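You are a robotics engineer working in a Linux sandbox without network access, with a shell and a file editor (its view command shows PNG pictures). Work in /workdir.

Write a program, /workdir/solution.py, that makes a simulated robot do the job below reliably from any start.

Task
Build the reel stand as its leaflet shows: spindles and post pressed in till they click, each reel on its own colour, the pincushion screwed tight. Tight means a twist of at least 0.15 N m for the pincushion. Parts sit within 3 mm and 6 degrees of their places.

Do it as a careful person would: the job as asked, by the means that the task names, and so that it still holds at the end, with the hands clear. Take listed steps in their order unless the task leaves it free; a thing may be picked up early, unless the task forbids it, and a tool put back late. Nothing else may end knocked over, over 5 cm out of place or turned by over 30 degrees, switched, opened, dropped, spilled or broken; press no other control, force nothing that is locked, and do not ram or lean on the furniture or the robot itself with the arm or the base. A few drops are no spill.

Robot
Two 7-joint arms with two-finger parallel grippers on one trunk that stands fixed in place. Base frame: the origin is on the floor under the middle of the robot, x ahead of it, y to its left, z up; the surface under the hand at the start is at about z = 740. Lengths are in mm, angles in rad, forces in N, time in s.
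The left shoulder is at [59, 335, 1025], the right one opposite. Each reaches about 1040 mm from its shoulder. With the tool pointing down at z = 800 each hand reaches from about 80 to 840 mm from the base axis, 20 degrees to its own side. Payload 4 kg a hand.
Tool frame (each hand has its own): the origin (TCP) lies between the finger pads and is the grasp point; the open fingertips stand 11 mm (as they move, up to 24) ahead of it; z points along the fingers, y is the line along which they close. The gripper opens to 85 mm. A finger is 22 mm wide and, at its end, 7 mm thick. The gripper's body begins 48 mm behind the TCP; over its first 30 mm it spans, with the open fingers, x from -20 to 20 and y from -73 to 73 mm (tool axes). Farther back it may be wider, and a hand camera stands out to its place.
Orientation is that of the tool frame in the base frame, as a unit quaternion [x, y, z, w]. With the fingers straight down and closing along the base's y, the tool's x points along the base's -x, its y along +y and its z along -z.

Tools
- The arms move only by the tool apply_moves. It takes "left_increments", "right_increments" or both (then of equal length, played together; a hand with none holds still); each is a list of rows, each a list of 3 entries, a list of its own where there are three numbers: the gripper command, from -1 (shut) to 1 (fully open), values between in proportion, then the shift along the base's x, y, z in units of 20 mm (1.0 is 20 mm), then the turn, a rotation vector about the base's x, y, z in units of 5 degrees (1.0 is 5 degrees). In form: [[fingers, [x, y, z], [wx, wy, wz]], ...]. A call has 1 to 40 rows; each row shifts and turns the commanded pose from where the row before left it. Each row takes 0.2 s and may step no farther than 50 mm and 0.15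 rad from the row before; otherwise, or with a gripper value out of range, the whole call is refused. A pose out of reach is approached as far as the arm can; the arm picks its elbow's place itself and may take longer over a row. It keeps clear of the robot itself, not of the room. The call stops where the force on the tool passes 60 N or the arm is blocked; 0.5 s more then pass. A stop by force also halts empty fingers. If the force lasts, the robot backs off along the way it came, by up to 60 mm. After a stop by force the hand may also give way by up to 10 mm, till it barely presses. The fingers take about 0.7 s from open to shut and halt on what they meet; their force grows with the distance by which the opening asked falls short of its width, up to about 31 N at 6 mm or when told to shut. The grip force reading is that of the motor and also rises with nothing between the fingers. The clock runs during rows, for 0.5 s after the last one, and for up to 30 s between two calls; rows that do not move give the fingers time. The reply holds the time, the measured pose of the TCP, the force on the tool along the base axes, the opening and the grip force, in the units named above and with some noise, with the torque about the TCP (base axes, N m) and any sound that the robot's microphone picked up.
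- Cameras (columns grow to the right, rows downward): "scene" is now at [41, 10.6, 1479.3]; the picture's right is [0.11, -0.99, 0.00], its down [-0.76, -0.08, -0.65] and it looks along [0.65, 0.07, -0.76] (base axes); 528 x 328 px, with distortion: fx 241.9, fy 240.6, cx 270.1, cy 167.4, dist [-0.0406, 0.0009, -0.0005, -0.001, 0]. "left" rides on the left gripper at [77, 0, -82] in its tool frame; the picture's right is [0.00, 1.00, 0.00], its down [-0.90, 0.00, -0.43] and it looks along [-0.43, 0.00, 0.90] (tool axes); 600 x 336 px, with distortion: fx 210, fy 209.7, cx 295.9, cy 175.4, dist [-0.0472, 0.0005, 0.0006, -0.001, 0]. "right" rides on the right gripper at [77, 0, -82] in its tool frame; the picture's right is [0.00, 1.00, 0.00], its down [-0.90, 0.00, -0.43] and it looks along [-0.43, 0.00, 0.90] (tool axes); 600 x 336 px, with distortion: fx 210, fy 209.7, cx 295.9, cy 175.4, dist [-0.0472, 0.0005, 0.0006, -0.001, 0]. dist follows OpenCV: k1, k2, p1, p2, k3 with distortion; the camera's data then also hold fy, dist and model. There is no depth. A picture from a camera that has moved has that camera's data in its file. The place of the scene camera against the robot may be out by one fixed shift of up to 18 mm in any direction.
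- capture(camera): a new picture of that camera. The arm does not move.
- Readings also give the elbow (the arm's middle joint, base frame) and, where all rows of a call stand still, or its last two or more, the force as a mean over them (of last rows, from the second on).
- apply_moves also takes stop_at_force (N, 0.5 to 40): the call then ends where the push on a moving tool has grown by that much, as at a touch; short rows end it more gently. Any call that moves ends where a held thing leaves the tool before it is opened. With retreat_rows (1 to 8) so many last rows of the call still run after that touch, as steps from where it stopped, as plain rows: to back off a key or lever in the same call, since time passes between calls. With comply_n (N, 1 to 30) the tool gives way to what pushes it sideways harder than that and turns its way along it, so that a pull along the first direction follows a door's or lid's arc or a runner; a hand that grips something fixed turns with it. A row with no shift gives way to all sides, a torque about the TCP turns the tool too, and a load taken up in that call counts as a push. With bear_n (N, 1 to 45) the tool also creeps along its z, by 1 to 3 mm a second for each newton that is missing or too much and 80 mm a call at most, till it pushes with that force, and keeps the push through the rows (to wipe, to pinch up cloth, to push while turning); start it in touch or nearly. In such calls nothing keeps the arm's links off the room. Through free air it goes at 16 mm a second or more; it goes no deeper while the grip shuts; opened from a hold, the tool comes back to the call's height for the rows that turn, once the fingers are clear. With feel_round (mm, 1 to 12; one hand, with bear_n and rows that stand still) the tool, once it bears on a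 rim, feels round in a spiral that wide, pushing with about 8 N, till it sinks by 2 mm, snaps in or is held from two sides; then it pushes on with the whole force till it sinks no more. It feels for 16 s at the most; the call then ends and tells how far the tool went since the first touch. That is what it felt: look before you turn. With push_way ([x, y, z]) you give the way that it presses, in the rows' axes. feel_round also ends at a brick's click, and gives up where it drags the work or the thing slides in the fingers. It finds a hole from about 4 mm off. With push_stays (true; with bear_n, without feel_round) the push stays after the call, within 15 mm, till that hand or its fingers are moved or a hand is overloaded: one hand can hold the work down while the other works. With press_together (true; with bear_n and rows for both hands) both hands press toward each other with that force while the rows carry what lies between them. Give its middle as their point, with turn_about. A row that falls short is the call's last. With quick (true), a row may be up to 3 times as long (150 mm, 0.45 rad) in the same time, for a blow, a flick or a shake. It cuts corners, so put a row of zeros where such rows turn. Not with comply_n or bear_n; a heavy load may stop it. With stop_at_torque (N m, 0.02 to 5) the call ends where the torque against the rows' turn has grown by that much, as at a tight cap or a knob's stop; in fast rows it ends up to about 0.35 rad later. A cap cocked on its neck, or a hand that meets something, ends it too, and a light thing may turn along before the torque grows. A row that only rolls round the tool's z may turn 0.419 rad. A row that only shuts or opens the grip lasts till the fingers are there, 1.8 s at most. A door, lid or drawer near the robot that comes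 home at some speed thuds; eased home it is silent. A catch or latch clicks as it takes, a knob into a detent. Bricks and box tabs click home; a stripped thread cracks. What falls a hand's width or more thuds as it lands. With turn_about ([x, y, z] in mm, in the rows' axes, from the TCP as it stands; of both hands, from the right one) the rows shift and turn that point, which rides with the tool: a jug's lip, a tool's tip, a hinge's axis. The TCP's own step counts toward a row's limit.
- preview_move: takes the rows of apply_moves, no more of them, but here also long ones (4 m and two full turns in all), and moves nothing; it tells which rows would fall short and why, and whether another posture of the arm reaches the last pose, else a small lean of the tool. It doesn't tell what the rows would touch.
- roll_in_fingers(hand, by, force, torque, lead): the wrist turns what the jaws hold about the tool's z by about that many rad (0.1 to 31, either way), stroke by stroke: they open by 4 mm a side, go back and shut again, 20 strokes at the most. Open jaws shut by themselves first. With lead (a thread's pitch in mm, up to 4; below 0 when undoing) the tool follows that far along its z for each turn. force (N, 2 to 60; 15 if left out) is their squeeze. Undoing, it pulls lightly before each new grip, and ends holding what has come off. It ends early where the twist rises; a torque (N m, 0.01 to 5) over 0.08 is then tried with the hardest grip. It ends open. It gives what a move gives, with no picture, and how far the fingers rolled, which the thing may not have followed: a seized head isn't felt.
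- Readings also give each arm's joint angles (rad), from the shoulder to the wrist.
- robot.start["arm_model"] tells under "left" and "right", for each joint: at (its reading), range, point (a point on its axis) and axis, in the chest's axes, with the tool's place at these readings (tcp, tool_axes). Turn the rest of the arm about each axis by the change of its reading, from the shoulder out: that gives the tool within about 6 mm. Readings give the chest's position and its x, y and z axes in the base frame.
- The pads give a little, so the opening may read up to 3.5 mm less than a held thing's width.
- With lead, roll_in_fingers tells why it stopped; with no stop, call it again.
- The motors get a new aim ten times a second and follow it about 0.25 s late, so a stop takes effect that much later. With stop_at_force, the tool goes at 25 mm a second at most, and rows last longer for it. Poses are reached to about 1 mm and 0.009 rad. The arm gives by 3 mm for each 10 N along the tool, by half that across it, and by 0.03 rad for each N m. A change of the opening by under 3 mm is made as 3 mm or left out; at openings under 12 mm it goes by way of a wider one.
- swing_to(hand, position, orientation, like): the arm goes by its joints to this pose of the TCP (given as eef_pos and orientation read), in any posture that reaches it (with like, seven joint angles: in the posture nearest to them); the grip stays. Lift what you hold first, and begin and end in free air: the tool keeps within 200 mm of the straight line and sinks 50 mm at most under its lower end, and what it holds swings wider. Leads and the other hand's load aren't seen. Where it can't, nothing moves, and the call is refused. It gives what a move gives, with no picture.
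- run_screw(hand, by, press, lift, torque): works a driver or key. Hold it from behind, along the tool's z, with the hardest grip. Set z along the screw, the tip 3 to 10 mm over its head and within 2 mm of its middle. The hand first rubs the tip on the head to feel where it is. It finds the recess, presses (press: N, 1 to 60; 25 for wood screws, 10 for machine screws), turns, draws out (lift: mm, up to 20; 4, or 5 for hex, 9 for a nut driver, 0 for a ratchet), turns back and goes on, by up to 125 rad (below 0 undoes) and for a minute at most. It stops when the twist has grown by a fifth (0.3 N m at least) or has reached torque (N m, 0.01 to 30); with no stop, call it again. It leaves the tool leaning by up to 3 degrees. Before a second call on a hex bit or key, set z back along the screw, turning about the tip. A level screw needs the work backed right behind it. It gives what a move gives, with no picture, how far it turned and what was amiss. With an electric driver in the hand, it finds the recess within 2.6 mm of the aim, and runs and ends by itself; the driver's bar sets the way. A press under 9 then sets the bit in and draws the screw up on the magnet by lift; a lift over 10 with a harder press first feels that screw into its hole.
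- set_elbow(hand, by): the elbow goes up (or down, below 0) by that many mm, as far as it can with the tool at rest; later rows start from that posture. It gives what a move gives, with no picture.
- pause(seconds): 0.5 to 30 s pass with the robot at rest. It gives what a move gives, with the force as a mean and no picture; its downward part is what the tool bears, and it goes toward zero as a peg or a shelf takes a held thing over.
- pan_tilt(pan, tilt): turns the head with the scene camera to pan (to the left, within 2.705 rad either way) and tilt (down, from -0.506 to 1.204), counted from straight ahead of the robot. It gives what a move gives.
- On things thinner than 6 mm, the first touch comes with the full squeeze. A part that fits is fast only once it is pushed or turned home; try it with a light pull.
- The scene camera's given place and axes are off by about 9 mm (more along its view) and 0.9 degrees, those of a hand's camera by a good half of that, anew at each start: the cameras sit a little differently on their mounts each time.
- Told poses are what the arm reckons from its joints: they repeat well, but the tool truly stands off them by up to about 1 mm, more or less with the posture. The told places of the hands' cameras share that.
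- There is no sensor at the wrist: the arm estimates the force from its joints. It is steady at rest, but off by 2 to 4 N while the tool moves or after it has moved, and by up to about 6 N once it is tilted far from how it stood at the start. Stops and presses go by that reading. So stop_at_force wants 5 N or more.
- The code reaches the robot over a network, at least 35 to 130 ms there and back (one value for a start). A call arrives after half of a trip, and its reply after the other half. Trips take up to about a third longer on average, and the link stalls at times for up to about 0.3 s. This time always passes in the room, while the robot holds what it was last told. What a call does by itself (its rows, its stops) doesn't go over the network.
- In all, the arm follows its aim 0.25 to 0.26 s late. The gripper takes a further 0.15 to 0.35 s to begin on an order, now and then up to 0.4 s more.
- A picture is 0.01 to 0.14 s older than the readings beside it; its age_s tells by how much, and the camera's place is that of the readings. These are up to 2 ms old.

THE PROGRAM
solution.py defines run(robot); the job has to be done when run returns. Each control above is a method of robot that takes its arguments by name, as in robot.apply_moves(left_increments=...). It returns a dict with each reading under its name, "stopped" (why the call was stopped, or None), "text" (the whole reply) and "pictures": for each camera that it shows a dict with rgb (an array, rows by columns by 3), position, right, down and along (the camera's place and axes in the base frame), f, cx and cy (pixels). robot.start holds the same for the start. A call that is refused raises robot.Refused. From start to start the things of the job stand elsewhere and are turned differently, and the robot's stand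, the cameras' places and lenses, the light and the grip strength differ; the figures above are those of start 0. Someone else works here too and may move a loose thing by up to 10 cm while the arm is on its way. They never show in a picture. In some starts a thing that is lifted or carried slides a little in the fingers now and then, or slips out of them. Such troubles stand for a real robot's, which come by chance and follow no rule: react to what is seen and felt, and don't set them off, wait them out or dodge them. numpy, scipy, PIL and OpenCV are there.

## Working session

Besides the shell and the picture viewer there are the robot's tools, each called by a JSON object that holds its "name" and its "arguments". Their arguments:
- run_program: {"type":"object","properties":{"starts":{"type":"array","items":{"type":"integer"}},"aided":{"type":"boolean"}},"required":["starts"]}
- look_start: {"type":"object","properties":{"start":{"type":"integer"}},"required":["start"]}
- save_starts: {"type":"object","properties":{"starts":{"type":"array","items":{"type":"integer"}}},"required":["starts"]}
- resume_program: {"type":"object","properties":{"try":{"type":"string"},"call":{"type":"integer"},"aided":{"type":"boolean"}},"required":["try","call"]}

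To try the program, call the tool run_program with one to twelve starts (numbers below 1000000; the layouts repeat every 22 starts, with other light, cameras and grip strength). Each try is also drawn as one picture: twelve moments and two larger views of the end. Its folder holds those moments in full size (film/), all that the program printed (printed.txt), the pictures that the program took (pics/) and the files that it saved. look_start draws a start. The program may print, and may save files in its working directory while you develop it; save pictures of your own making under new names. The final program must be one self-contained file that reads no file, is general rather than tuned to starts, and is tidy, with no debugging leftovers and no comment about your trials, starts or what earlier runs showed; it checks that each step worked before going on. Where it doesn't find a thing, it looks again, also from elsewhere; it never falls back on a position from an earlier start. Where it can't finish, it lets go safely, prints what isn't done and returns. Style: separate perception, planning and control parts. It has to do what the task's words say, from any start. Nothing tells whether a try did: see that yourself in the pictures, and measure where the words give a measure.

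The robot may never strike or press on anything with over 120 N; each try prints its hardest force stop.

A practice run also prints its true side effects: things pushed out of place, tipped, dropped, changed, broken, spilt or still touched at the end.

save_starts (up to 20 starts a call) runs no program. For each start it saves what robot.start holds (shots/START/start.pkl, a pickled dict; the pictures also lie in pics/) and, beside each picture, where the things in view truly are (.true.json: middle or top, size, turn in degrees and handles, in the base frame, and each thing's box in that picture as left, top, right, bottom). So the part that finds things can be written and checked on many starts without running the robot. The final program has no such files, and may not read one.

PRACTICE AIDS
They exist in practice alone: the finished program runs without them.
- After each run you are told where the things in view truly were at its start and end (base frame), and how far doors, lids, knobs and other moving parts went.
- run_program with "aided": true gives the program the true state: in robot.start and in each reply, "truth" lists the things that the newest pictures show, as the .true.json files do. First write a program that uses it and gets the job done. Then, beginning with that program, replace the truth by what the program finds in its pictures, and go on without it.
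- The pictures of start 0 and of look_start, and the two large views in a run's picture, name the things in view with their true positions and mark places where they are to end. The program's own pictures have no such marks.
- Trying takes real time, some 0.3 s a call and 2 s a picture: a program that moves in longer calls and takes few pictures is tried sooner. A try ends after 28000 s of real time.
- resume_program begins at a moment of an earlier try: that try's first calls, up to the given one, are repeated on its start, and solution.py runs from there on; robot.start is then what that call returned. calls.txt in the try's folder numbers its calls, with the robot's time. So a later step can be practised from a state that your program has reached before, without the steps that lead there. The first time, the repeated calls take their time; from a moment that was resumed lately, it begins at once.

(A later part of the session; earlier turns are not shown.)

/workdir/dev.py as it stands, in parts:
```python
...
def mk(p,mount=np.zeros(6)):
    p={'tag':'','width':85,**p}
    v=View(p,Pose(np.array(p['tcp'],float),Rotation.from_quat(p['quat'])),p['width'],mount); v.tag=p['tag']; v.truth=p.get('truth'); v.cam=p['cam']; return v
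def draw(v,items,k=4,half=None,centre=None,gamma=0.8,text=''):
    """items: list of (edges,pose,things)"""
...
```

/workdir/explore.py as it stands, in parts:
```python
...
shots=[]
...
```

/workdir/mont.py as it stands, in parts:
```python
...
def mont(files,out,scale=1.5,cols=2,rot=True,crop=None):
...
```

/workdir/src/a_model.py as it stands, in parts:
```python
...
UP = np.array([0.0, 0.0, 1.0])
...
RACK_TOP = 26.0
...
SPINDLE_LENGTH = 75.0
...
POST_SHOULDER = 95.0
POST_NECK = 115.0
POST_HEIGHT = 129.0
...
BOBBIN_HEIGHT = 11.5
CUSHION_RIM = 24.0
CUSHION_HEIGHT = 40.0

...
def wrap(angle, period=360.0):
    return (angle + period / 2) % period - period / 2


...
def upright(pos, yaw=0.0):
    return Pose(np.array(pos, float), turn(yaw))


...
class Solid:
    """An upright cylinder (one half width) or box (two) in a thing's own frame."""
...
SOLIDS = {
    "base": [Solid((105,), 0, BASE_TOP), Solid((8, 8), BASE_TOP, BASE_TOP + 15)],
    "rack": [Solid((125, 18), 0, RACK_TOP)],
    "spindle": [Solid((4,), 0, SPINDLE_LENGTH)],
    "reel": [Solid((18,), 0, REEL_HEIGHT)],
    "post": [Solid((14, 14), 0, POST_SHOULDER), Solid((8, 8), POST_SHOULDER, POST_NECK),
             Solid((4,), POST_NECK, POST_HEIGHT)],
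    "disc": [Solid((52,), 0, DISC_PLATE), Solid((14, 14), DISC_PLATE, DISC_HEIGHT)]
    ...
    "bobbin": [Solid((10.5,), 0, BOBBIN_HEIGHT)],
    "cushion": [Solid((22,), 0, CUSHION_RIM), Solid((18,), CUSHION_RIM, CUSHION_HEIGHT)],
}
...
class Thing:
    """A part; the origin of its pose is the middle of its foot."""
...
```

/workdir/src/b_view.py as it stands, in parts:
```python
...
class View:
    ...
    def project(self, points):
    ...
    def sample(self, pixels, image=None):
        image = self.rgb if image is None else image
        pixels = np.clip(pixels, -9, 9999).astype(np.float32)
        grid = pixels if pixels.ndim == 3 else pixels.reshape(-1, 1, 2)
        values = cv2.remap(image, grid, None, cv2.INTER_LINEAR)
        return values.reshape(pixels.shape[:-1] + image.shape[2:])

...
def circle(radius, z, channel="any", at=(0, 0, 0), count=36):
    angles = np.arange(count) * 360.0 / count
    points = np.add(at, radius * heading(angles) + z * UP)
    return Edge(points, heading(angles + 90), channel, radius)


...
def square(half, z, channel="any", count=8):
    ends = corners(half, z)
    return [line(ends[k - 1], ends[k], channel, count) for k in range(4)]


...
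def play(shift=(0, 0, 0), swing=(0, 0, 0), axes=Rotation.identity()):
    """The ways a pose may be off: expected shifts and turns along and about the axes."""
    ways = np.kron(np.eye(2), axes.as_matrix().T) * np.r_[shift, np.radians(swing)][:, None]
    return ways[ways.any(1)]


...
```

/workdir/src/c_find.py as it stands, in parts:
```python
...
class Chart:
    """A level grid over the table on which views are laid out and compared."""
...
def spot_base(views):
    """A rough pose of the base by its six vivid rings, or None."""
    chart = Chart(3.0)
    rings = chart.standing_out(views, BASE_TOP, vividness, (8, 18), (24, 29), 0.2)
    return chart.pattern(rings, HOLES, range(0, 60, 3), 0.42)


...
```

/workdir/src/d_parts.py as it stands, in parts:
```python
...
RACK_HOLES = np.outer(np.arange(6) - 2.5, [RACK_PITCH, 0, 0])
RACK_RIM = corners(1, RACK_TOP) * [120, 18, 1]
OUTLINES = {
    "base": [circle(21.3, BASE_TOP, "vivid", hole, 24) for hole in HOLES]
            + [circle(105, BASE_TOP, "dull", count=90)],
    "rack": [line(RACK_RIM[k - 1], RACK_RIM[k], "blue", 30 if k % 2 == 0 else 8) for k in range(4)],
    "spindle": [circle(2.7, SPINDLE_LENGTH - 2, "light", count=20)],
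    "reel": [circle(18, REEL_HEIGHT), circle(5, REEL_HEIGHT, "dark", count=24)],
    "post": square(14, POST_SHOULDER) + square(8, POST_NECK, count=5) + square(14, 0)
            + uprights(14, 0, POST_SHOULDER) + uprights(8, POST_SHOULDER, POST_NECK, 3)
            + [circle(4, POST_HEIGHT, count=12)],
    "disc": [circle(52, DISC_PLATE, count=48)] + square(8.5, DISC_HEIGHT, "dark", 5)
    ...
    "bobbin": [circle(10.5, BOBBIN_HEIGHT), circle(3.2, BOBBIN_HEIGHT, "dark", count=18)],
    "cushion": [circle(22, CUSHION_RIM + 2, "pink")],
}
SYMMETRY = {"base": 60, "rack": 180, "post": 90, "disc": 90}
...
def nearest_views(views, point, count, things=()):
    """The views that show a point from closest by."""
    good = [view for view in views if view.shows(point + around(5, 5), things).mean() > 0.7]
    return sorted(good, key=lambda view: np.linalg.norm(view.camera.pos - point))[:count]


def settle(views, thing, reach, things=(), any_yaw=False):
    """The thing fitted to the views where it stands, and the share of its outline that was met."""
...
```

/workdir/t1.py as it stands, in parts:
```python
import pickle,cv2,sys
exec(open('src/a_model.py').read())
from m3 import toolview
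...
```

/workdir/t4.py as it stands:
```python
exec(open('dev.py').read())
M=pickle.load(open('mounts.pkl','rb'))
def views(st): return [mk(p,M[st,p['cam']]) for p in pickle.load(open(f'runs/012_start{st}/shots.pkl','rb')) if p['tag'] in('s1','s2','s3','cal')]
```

View /workdir/v/a.png

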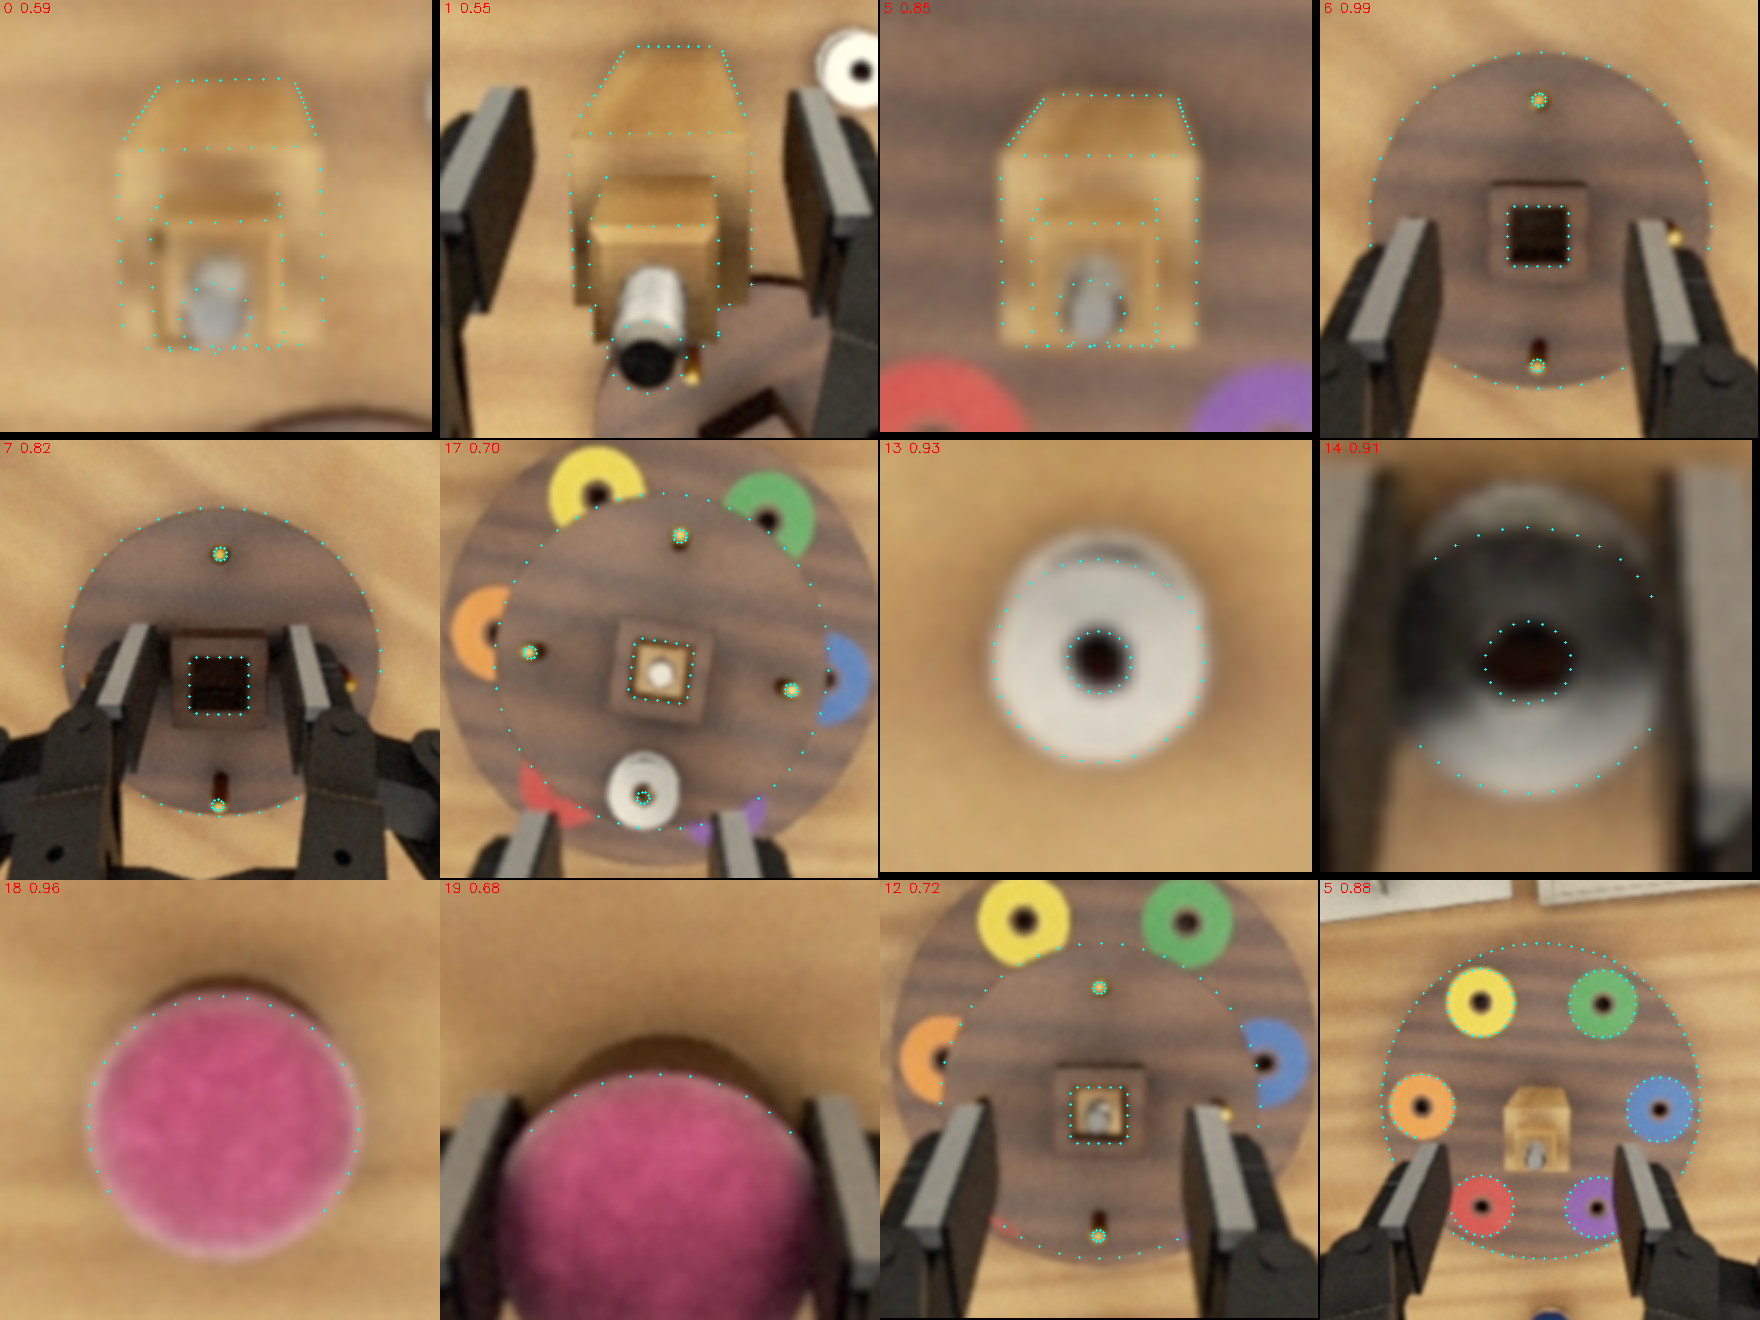

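```bash
cd /workdir && python - <<'E'
s=open('src/a_model.py').read()
s=s.replace("CUSHION_RIM = 24.0\nCUSHION_HEIGHT = 40.0","CUSHION_RIM = 26.0\nCUSHION_HEIGHT = 41.0")
s=s.replace('''[Solid((22,), 0, CUSHION_RIM), Solid((18,), CUSHION_RIM, CUSHION_HEIGHT)],''','''[Solid((22,), 0, CUSHION_RIM), Solid((18,), CUSHION_RIM, 34),
                Solid((12,), 34, CUSHION_HEIGHT)],''')
s=s.replace('Solid((125, 18), 0, RACK_TOP)','Solid((122, 20), 0, RACK_TOP)')
s=s.replace('''Solid((8, 8), POST_SHOULDER, POST_NECK),
             Solid((4,), POST_NECK, POST_HEIGHT)]''','''Solid((8, 8), POST_SHOULDER, POST_NECK - 1.5),
             Solid((3.8,), POST_NECK - 1.5, POST_HEIGHT)]''')
open('src/a_model.py','w').write(s)
s=open('src/d_parts.py').read()
s=s.replace('[120, 18, 1]','[122, 20, 1]').replace('circle(22, CUSHION_RIM + 2, "pink")','circle(22.4, CUSHION_RIM, "pink")')
s=s.replace('square(8, POST_NECK, count=5)','square(8, POST_NECK - 1.5, count=5)').replace('circle(4, POST_HEIGHT, count=12)','circle(3, POST_HEIGHT, count=12)')
open('src/d_parts.py','w').write(s)
E
cat > t7.py <<'E'
exec(open('t4.py').read())
R={}
ims=[]
for st in range(1,7):
    V=[mk(p,M[st,p['cam']]) for p in pickle.load(open(f'runs/012_start{st}/shots.pkl','rb'))]
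    S=[v for v in V if not v.tag.startswith('pre')]; T={}
    for v in S:
        for t in v.truth: T[t['name'],tuple(t['centre'])]=t
    for t in T.values():
        kind={'reel stand base':'base','spindle block':'rack'}.get(t['name']) or [k for k in SOLIDS if t['name'].endswith(k)][0]
        th=Thing(kind,upright([*t['centre'][:2],t['foot_top_z'][0]],t['yaw']+(90 if kind=='rack' else 0)))
        for cam in ('left','right'):
            vs=nearest_views([v for v in S if v.cam==cam],th.pose(th.height*UP),4)
            if len(vs)<3 or np.linalg.norm(vs[2].camera.pos[:2]-th.pose.pos[:2])>260: continue
            th2,met=settle(vs,th,3)
            p,met=fit(vs,OUTLINES[kind],th2.pose,play((3,3,3),(0,0,3 if kind in SYMMETRY else 0)),2,kind=kind)
            R.setdefault(kind,[]).append([*(p.pos-th.pose.pos),wrap(p.yaw-th.pose.yaw),met])
    v=[v for v in V if v.tag=='pre spindle'][0]
    sp=[Thing('spindle',upright([*t['centre'][:2],746])) for t in v.truth if t['name']=='spindle']
    sp=[settle([v],s,3) for s in sp]; print([round(m,2) for s,m in sp])
    ims.append(draw(v,[(OUTLINES['spindle'],s.pose,[]) for s,m in sp],k=3,half=95))
for k,r in R.items(): print(k,len(r),np.median(r,0),np.std(r,0))
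mont(ims,'v/a.png',1,3,rot=False)
E
python t7.py
```

```text
[0.0, 0.0, 0.0, 0.0]
[0.0, 0.0, 0.0, 0.0, 0.0, 0.0]
[0.0, 0.0, 0.0, 0.0, 0.0, 0.0]
[0.0, 0.0, 0.0, 0.0]
[0.0, 0.0, 0.0, 0.0, 0.0]
[0.0, 0.0, 0.0, 0.0, 0.0]
base 12 [-0.53  0.27 -0.78  0.01  0.8 ] [0.57 0.83 0.46 0.24 0.05]
reel 50 [-0.25  0.76 -0.95  0.    0.88] [0.92 0.71 0.93 0.   0.15]
bobbin 22 [-0.21  0.85  0.03  0.    0.94] [0.47 0.71 1.02 0.   0.04]
spindle 21 [-3. -3.  0.  0.  0.] [0.66 0.21 0.   0.   0.  ]
post 2 [ 0.02  0.61 -0.38 -0.56  0.68] [0.34 0.28 0.48 0.28 0.06]
cushion 2 [-0.13  0.9  -1.27  0.    0.65] [1.62 1.45 0.94 0.   0.03]
disc 5 [-0.22  0.47 -0.45 -0.13  0.88] [0.39 0.53 0.57 0.2  0.04]
rack 1 [-0.48  1.17 -0.13 -0.25  0.96] [0. 0. 0. 0. 0.]
```

View /workdir/v/a.png

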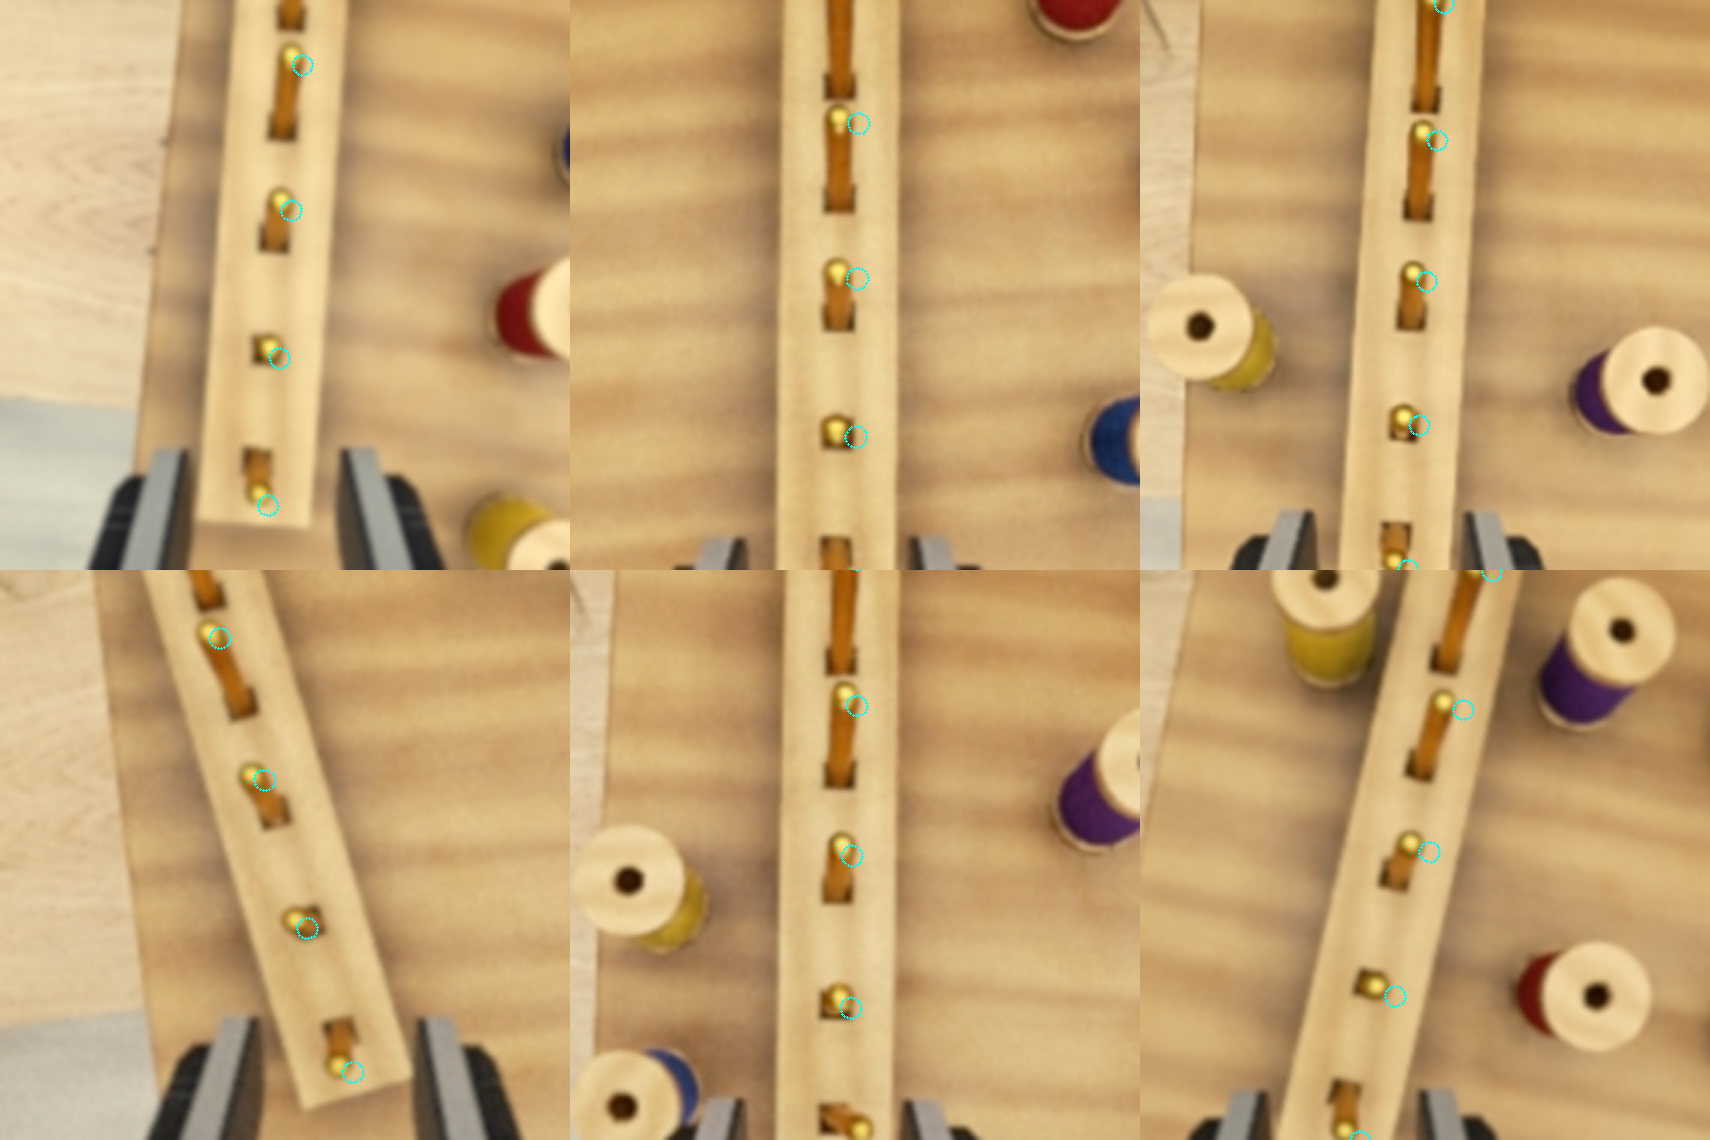

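```bash
cd /workdir && python - <<'E'
s=open('src/a_model.py').read()
s=s.replace('"spindle": [Solid((4,), 0, SPINDLE_LENGTH)],','"spindle": [Solid((4,), 0, SPINDLE_LENGTH - 2), Solid((1.5,), 0, SPINDLE_LENGTH)],')
open('src/a_model.py','w').write(s)
E
python t7.py | grep -v '^[a-rt-z]' ; cat > t8.py <<'E'
exec(open('t4.py').read())
ims=[]
for st in range(1,7):
    V=views(st); by=spot_base(V).pos
    best=[]
    ys=np.arange(by[1]-330,by[1]-80,3.); zs=np.arange(15,150,3.)
    for x0 in range(840,920,4):
      for lean in range(-8,28,4):
       for yaw in (-4,0,4):
        P=np.stack(np.broadcast_arrays(x0+np.tan(np.radians(lean))*zs[:,None]+np.tan(np.radians(yaw))*(ys-ys.mean())[None],ys[None],740+zs[:,None]),-1)
        I=[];W=[]
        for v in V[:3]:
            px=v.project(P); I.append(v.sample(px).mean(-1)); W.append(v.sample(px,v.free)>0.9)
        m=W[1]&W[2]
        best.append((np.corrcoef(I[1][m],I[2][m])[0,1],x0,lean,yaw))
    print(st,by,np.array(sorted(best)[-2:]).ravel())
    ch=Chart(2.); L=[ch.lay(v,0,v.rgb) for v in V]
    A=np.array([np.where(w[...,None]>0.9,i,np.nan) for i,w in L]); med=np.nan_to_num(np.nanmedian(A,0))
    ims.append((255*np.clip(med,0,1))[::-1,::-1,::-1].astype(np.uint8))
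mont(ims,'v/a.png',1.3,2,rot=False)
E
python t8.py 2>&1 | grep -v -i warn
```

```text
[0.4, 0.45, 0.45, 0.5]
[0.4, 0.75, 0.55, 0.65, 0.47, 0.0]
[0.4, 0.45, 0.4, 0.45, 0.53, 0.0]
[0.4, 0.5, 0.45, 0.6]
[0.42, 0.65, 0.55, 0.7, 0.74]
[0.32, 0.45, 0.4, 0.45, 0.55]
spindle 21 [-0.75  0.67 -0.22  0.    0.54] [0.68 1.32 1.12 0.   0.08]
  A=np.array([np.where(w[...,None]>0.9,i,np.nan) for i,w in L]); med=np.nan_to_num(np.nanmedian(A,0))
1 [698.   2. 740.] [  0.97 880.    24.    -4.     0.98 880.    24.     0.  ]
2 [704. -73. 740.] [  0.95 848.    24.    -4.     0.95 852.    24.    -4.  ]
3 [707.   2. 740.] [  0.97 864.    24.     0.     0.97 868.    24.     0.  ]
4 [728. -97. 740.] [  0.95 864.    24.     0.     0.96 860.    24.     0.  ]
5 [719.  14. 740.] [  0.95 872.    24.     0.     0.97 876.    24.     0.  ]
6 [692. 107. 740.] [  0.96 860.    24.    -4.     0.97 860.    24.     0.  ]
```

View /workdir/v/a.png

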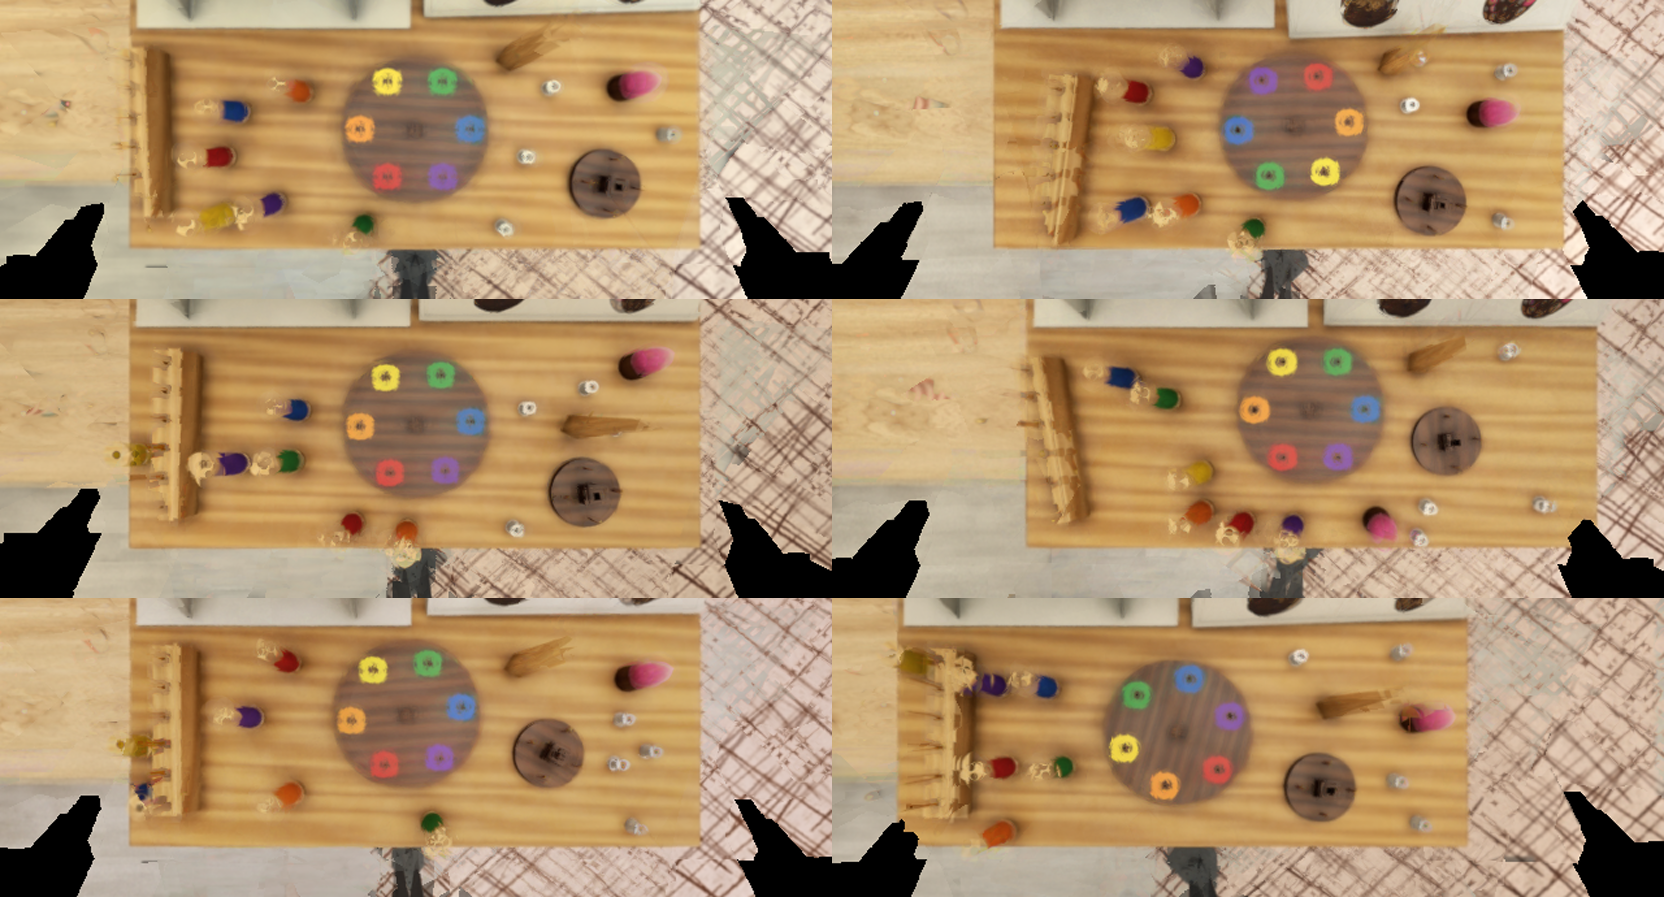

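```bash
cd /workdir && cat > t9.py <<'E'
exec(open('t4.py').read())
ims=[]
def zoom(v,P,half=12,k=12,text=''):
    return draw(v,[([circle(4,0,count=24)],upright(P),[])],k=k,half=half,centre=v.project(np.array(P,float)),text=text)
for st in range(1,7):
    V=[mk(p,M[st,p['cam']]) for p in pickle.load(open(f'runs/012_start{st}/shots.pkl','rb')) if p['tag']=='pre spindle']
    for v in V:
        t=min([t for t in v.truth if t['name']=='spindle'],key=lambda t:np.linalg.norm(v.tool.pos[:2]-t['centre'][:2]))
        s,_=settle([v],Thing('spindle',upright([*t['centre'][:2],746])),3)
        ims.append(zoom(v,s.pose(72*UP)))
S=pickle.load(open('runs/006_start0/shots.pkl','rb')); V=[mk(p,M[0,'left']) for p in S]
s,_=settle([V[1]],Thing('spindle',upright([578,307,746])),4); print(s.pose.pos,V[1].tool.pos)
for i in (0,1,2): ims.append(zoom(V[i],s.pose(72*UP),text=str(i)))
h=V[2].tool.inv()*s.pose
for i in (3,4,5): ims.append(zoom(V[i],(V[i].tool*h)(72*UP),text=str(i)))
for i in (3,4,5): ims.append(zoom(V[i],(V[i].tool*h)(1*UP),text='tip'+str(i)))
mont(ims,'v/a.png',1,6,rot=False)
E
python t9.py
```

```text
[579.49 309.   746.  ] [578.  306.8 812.2]
```

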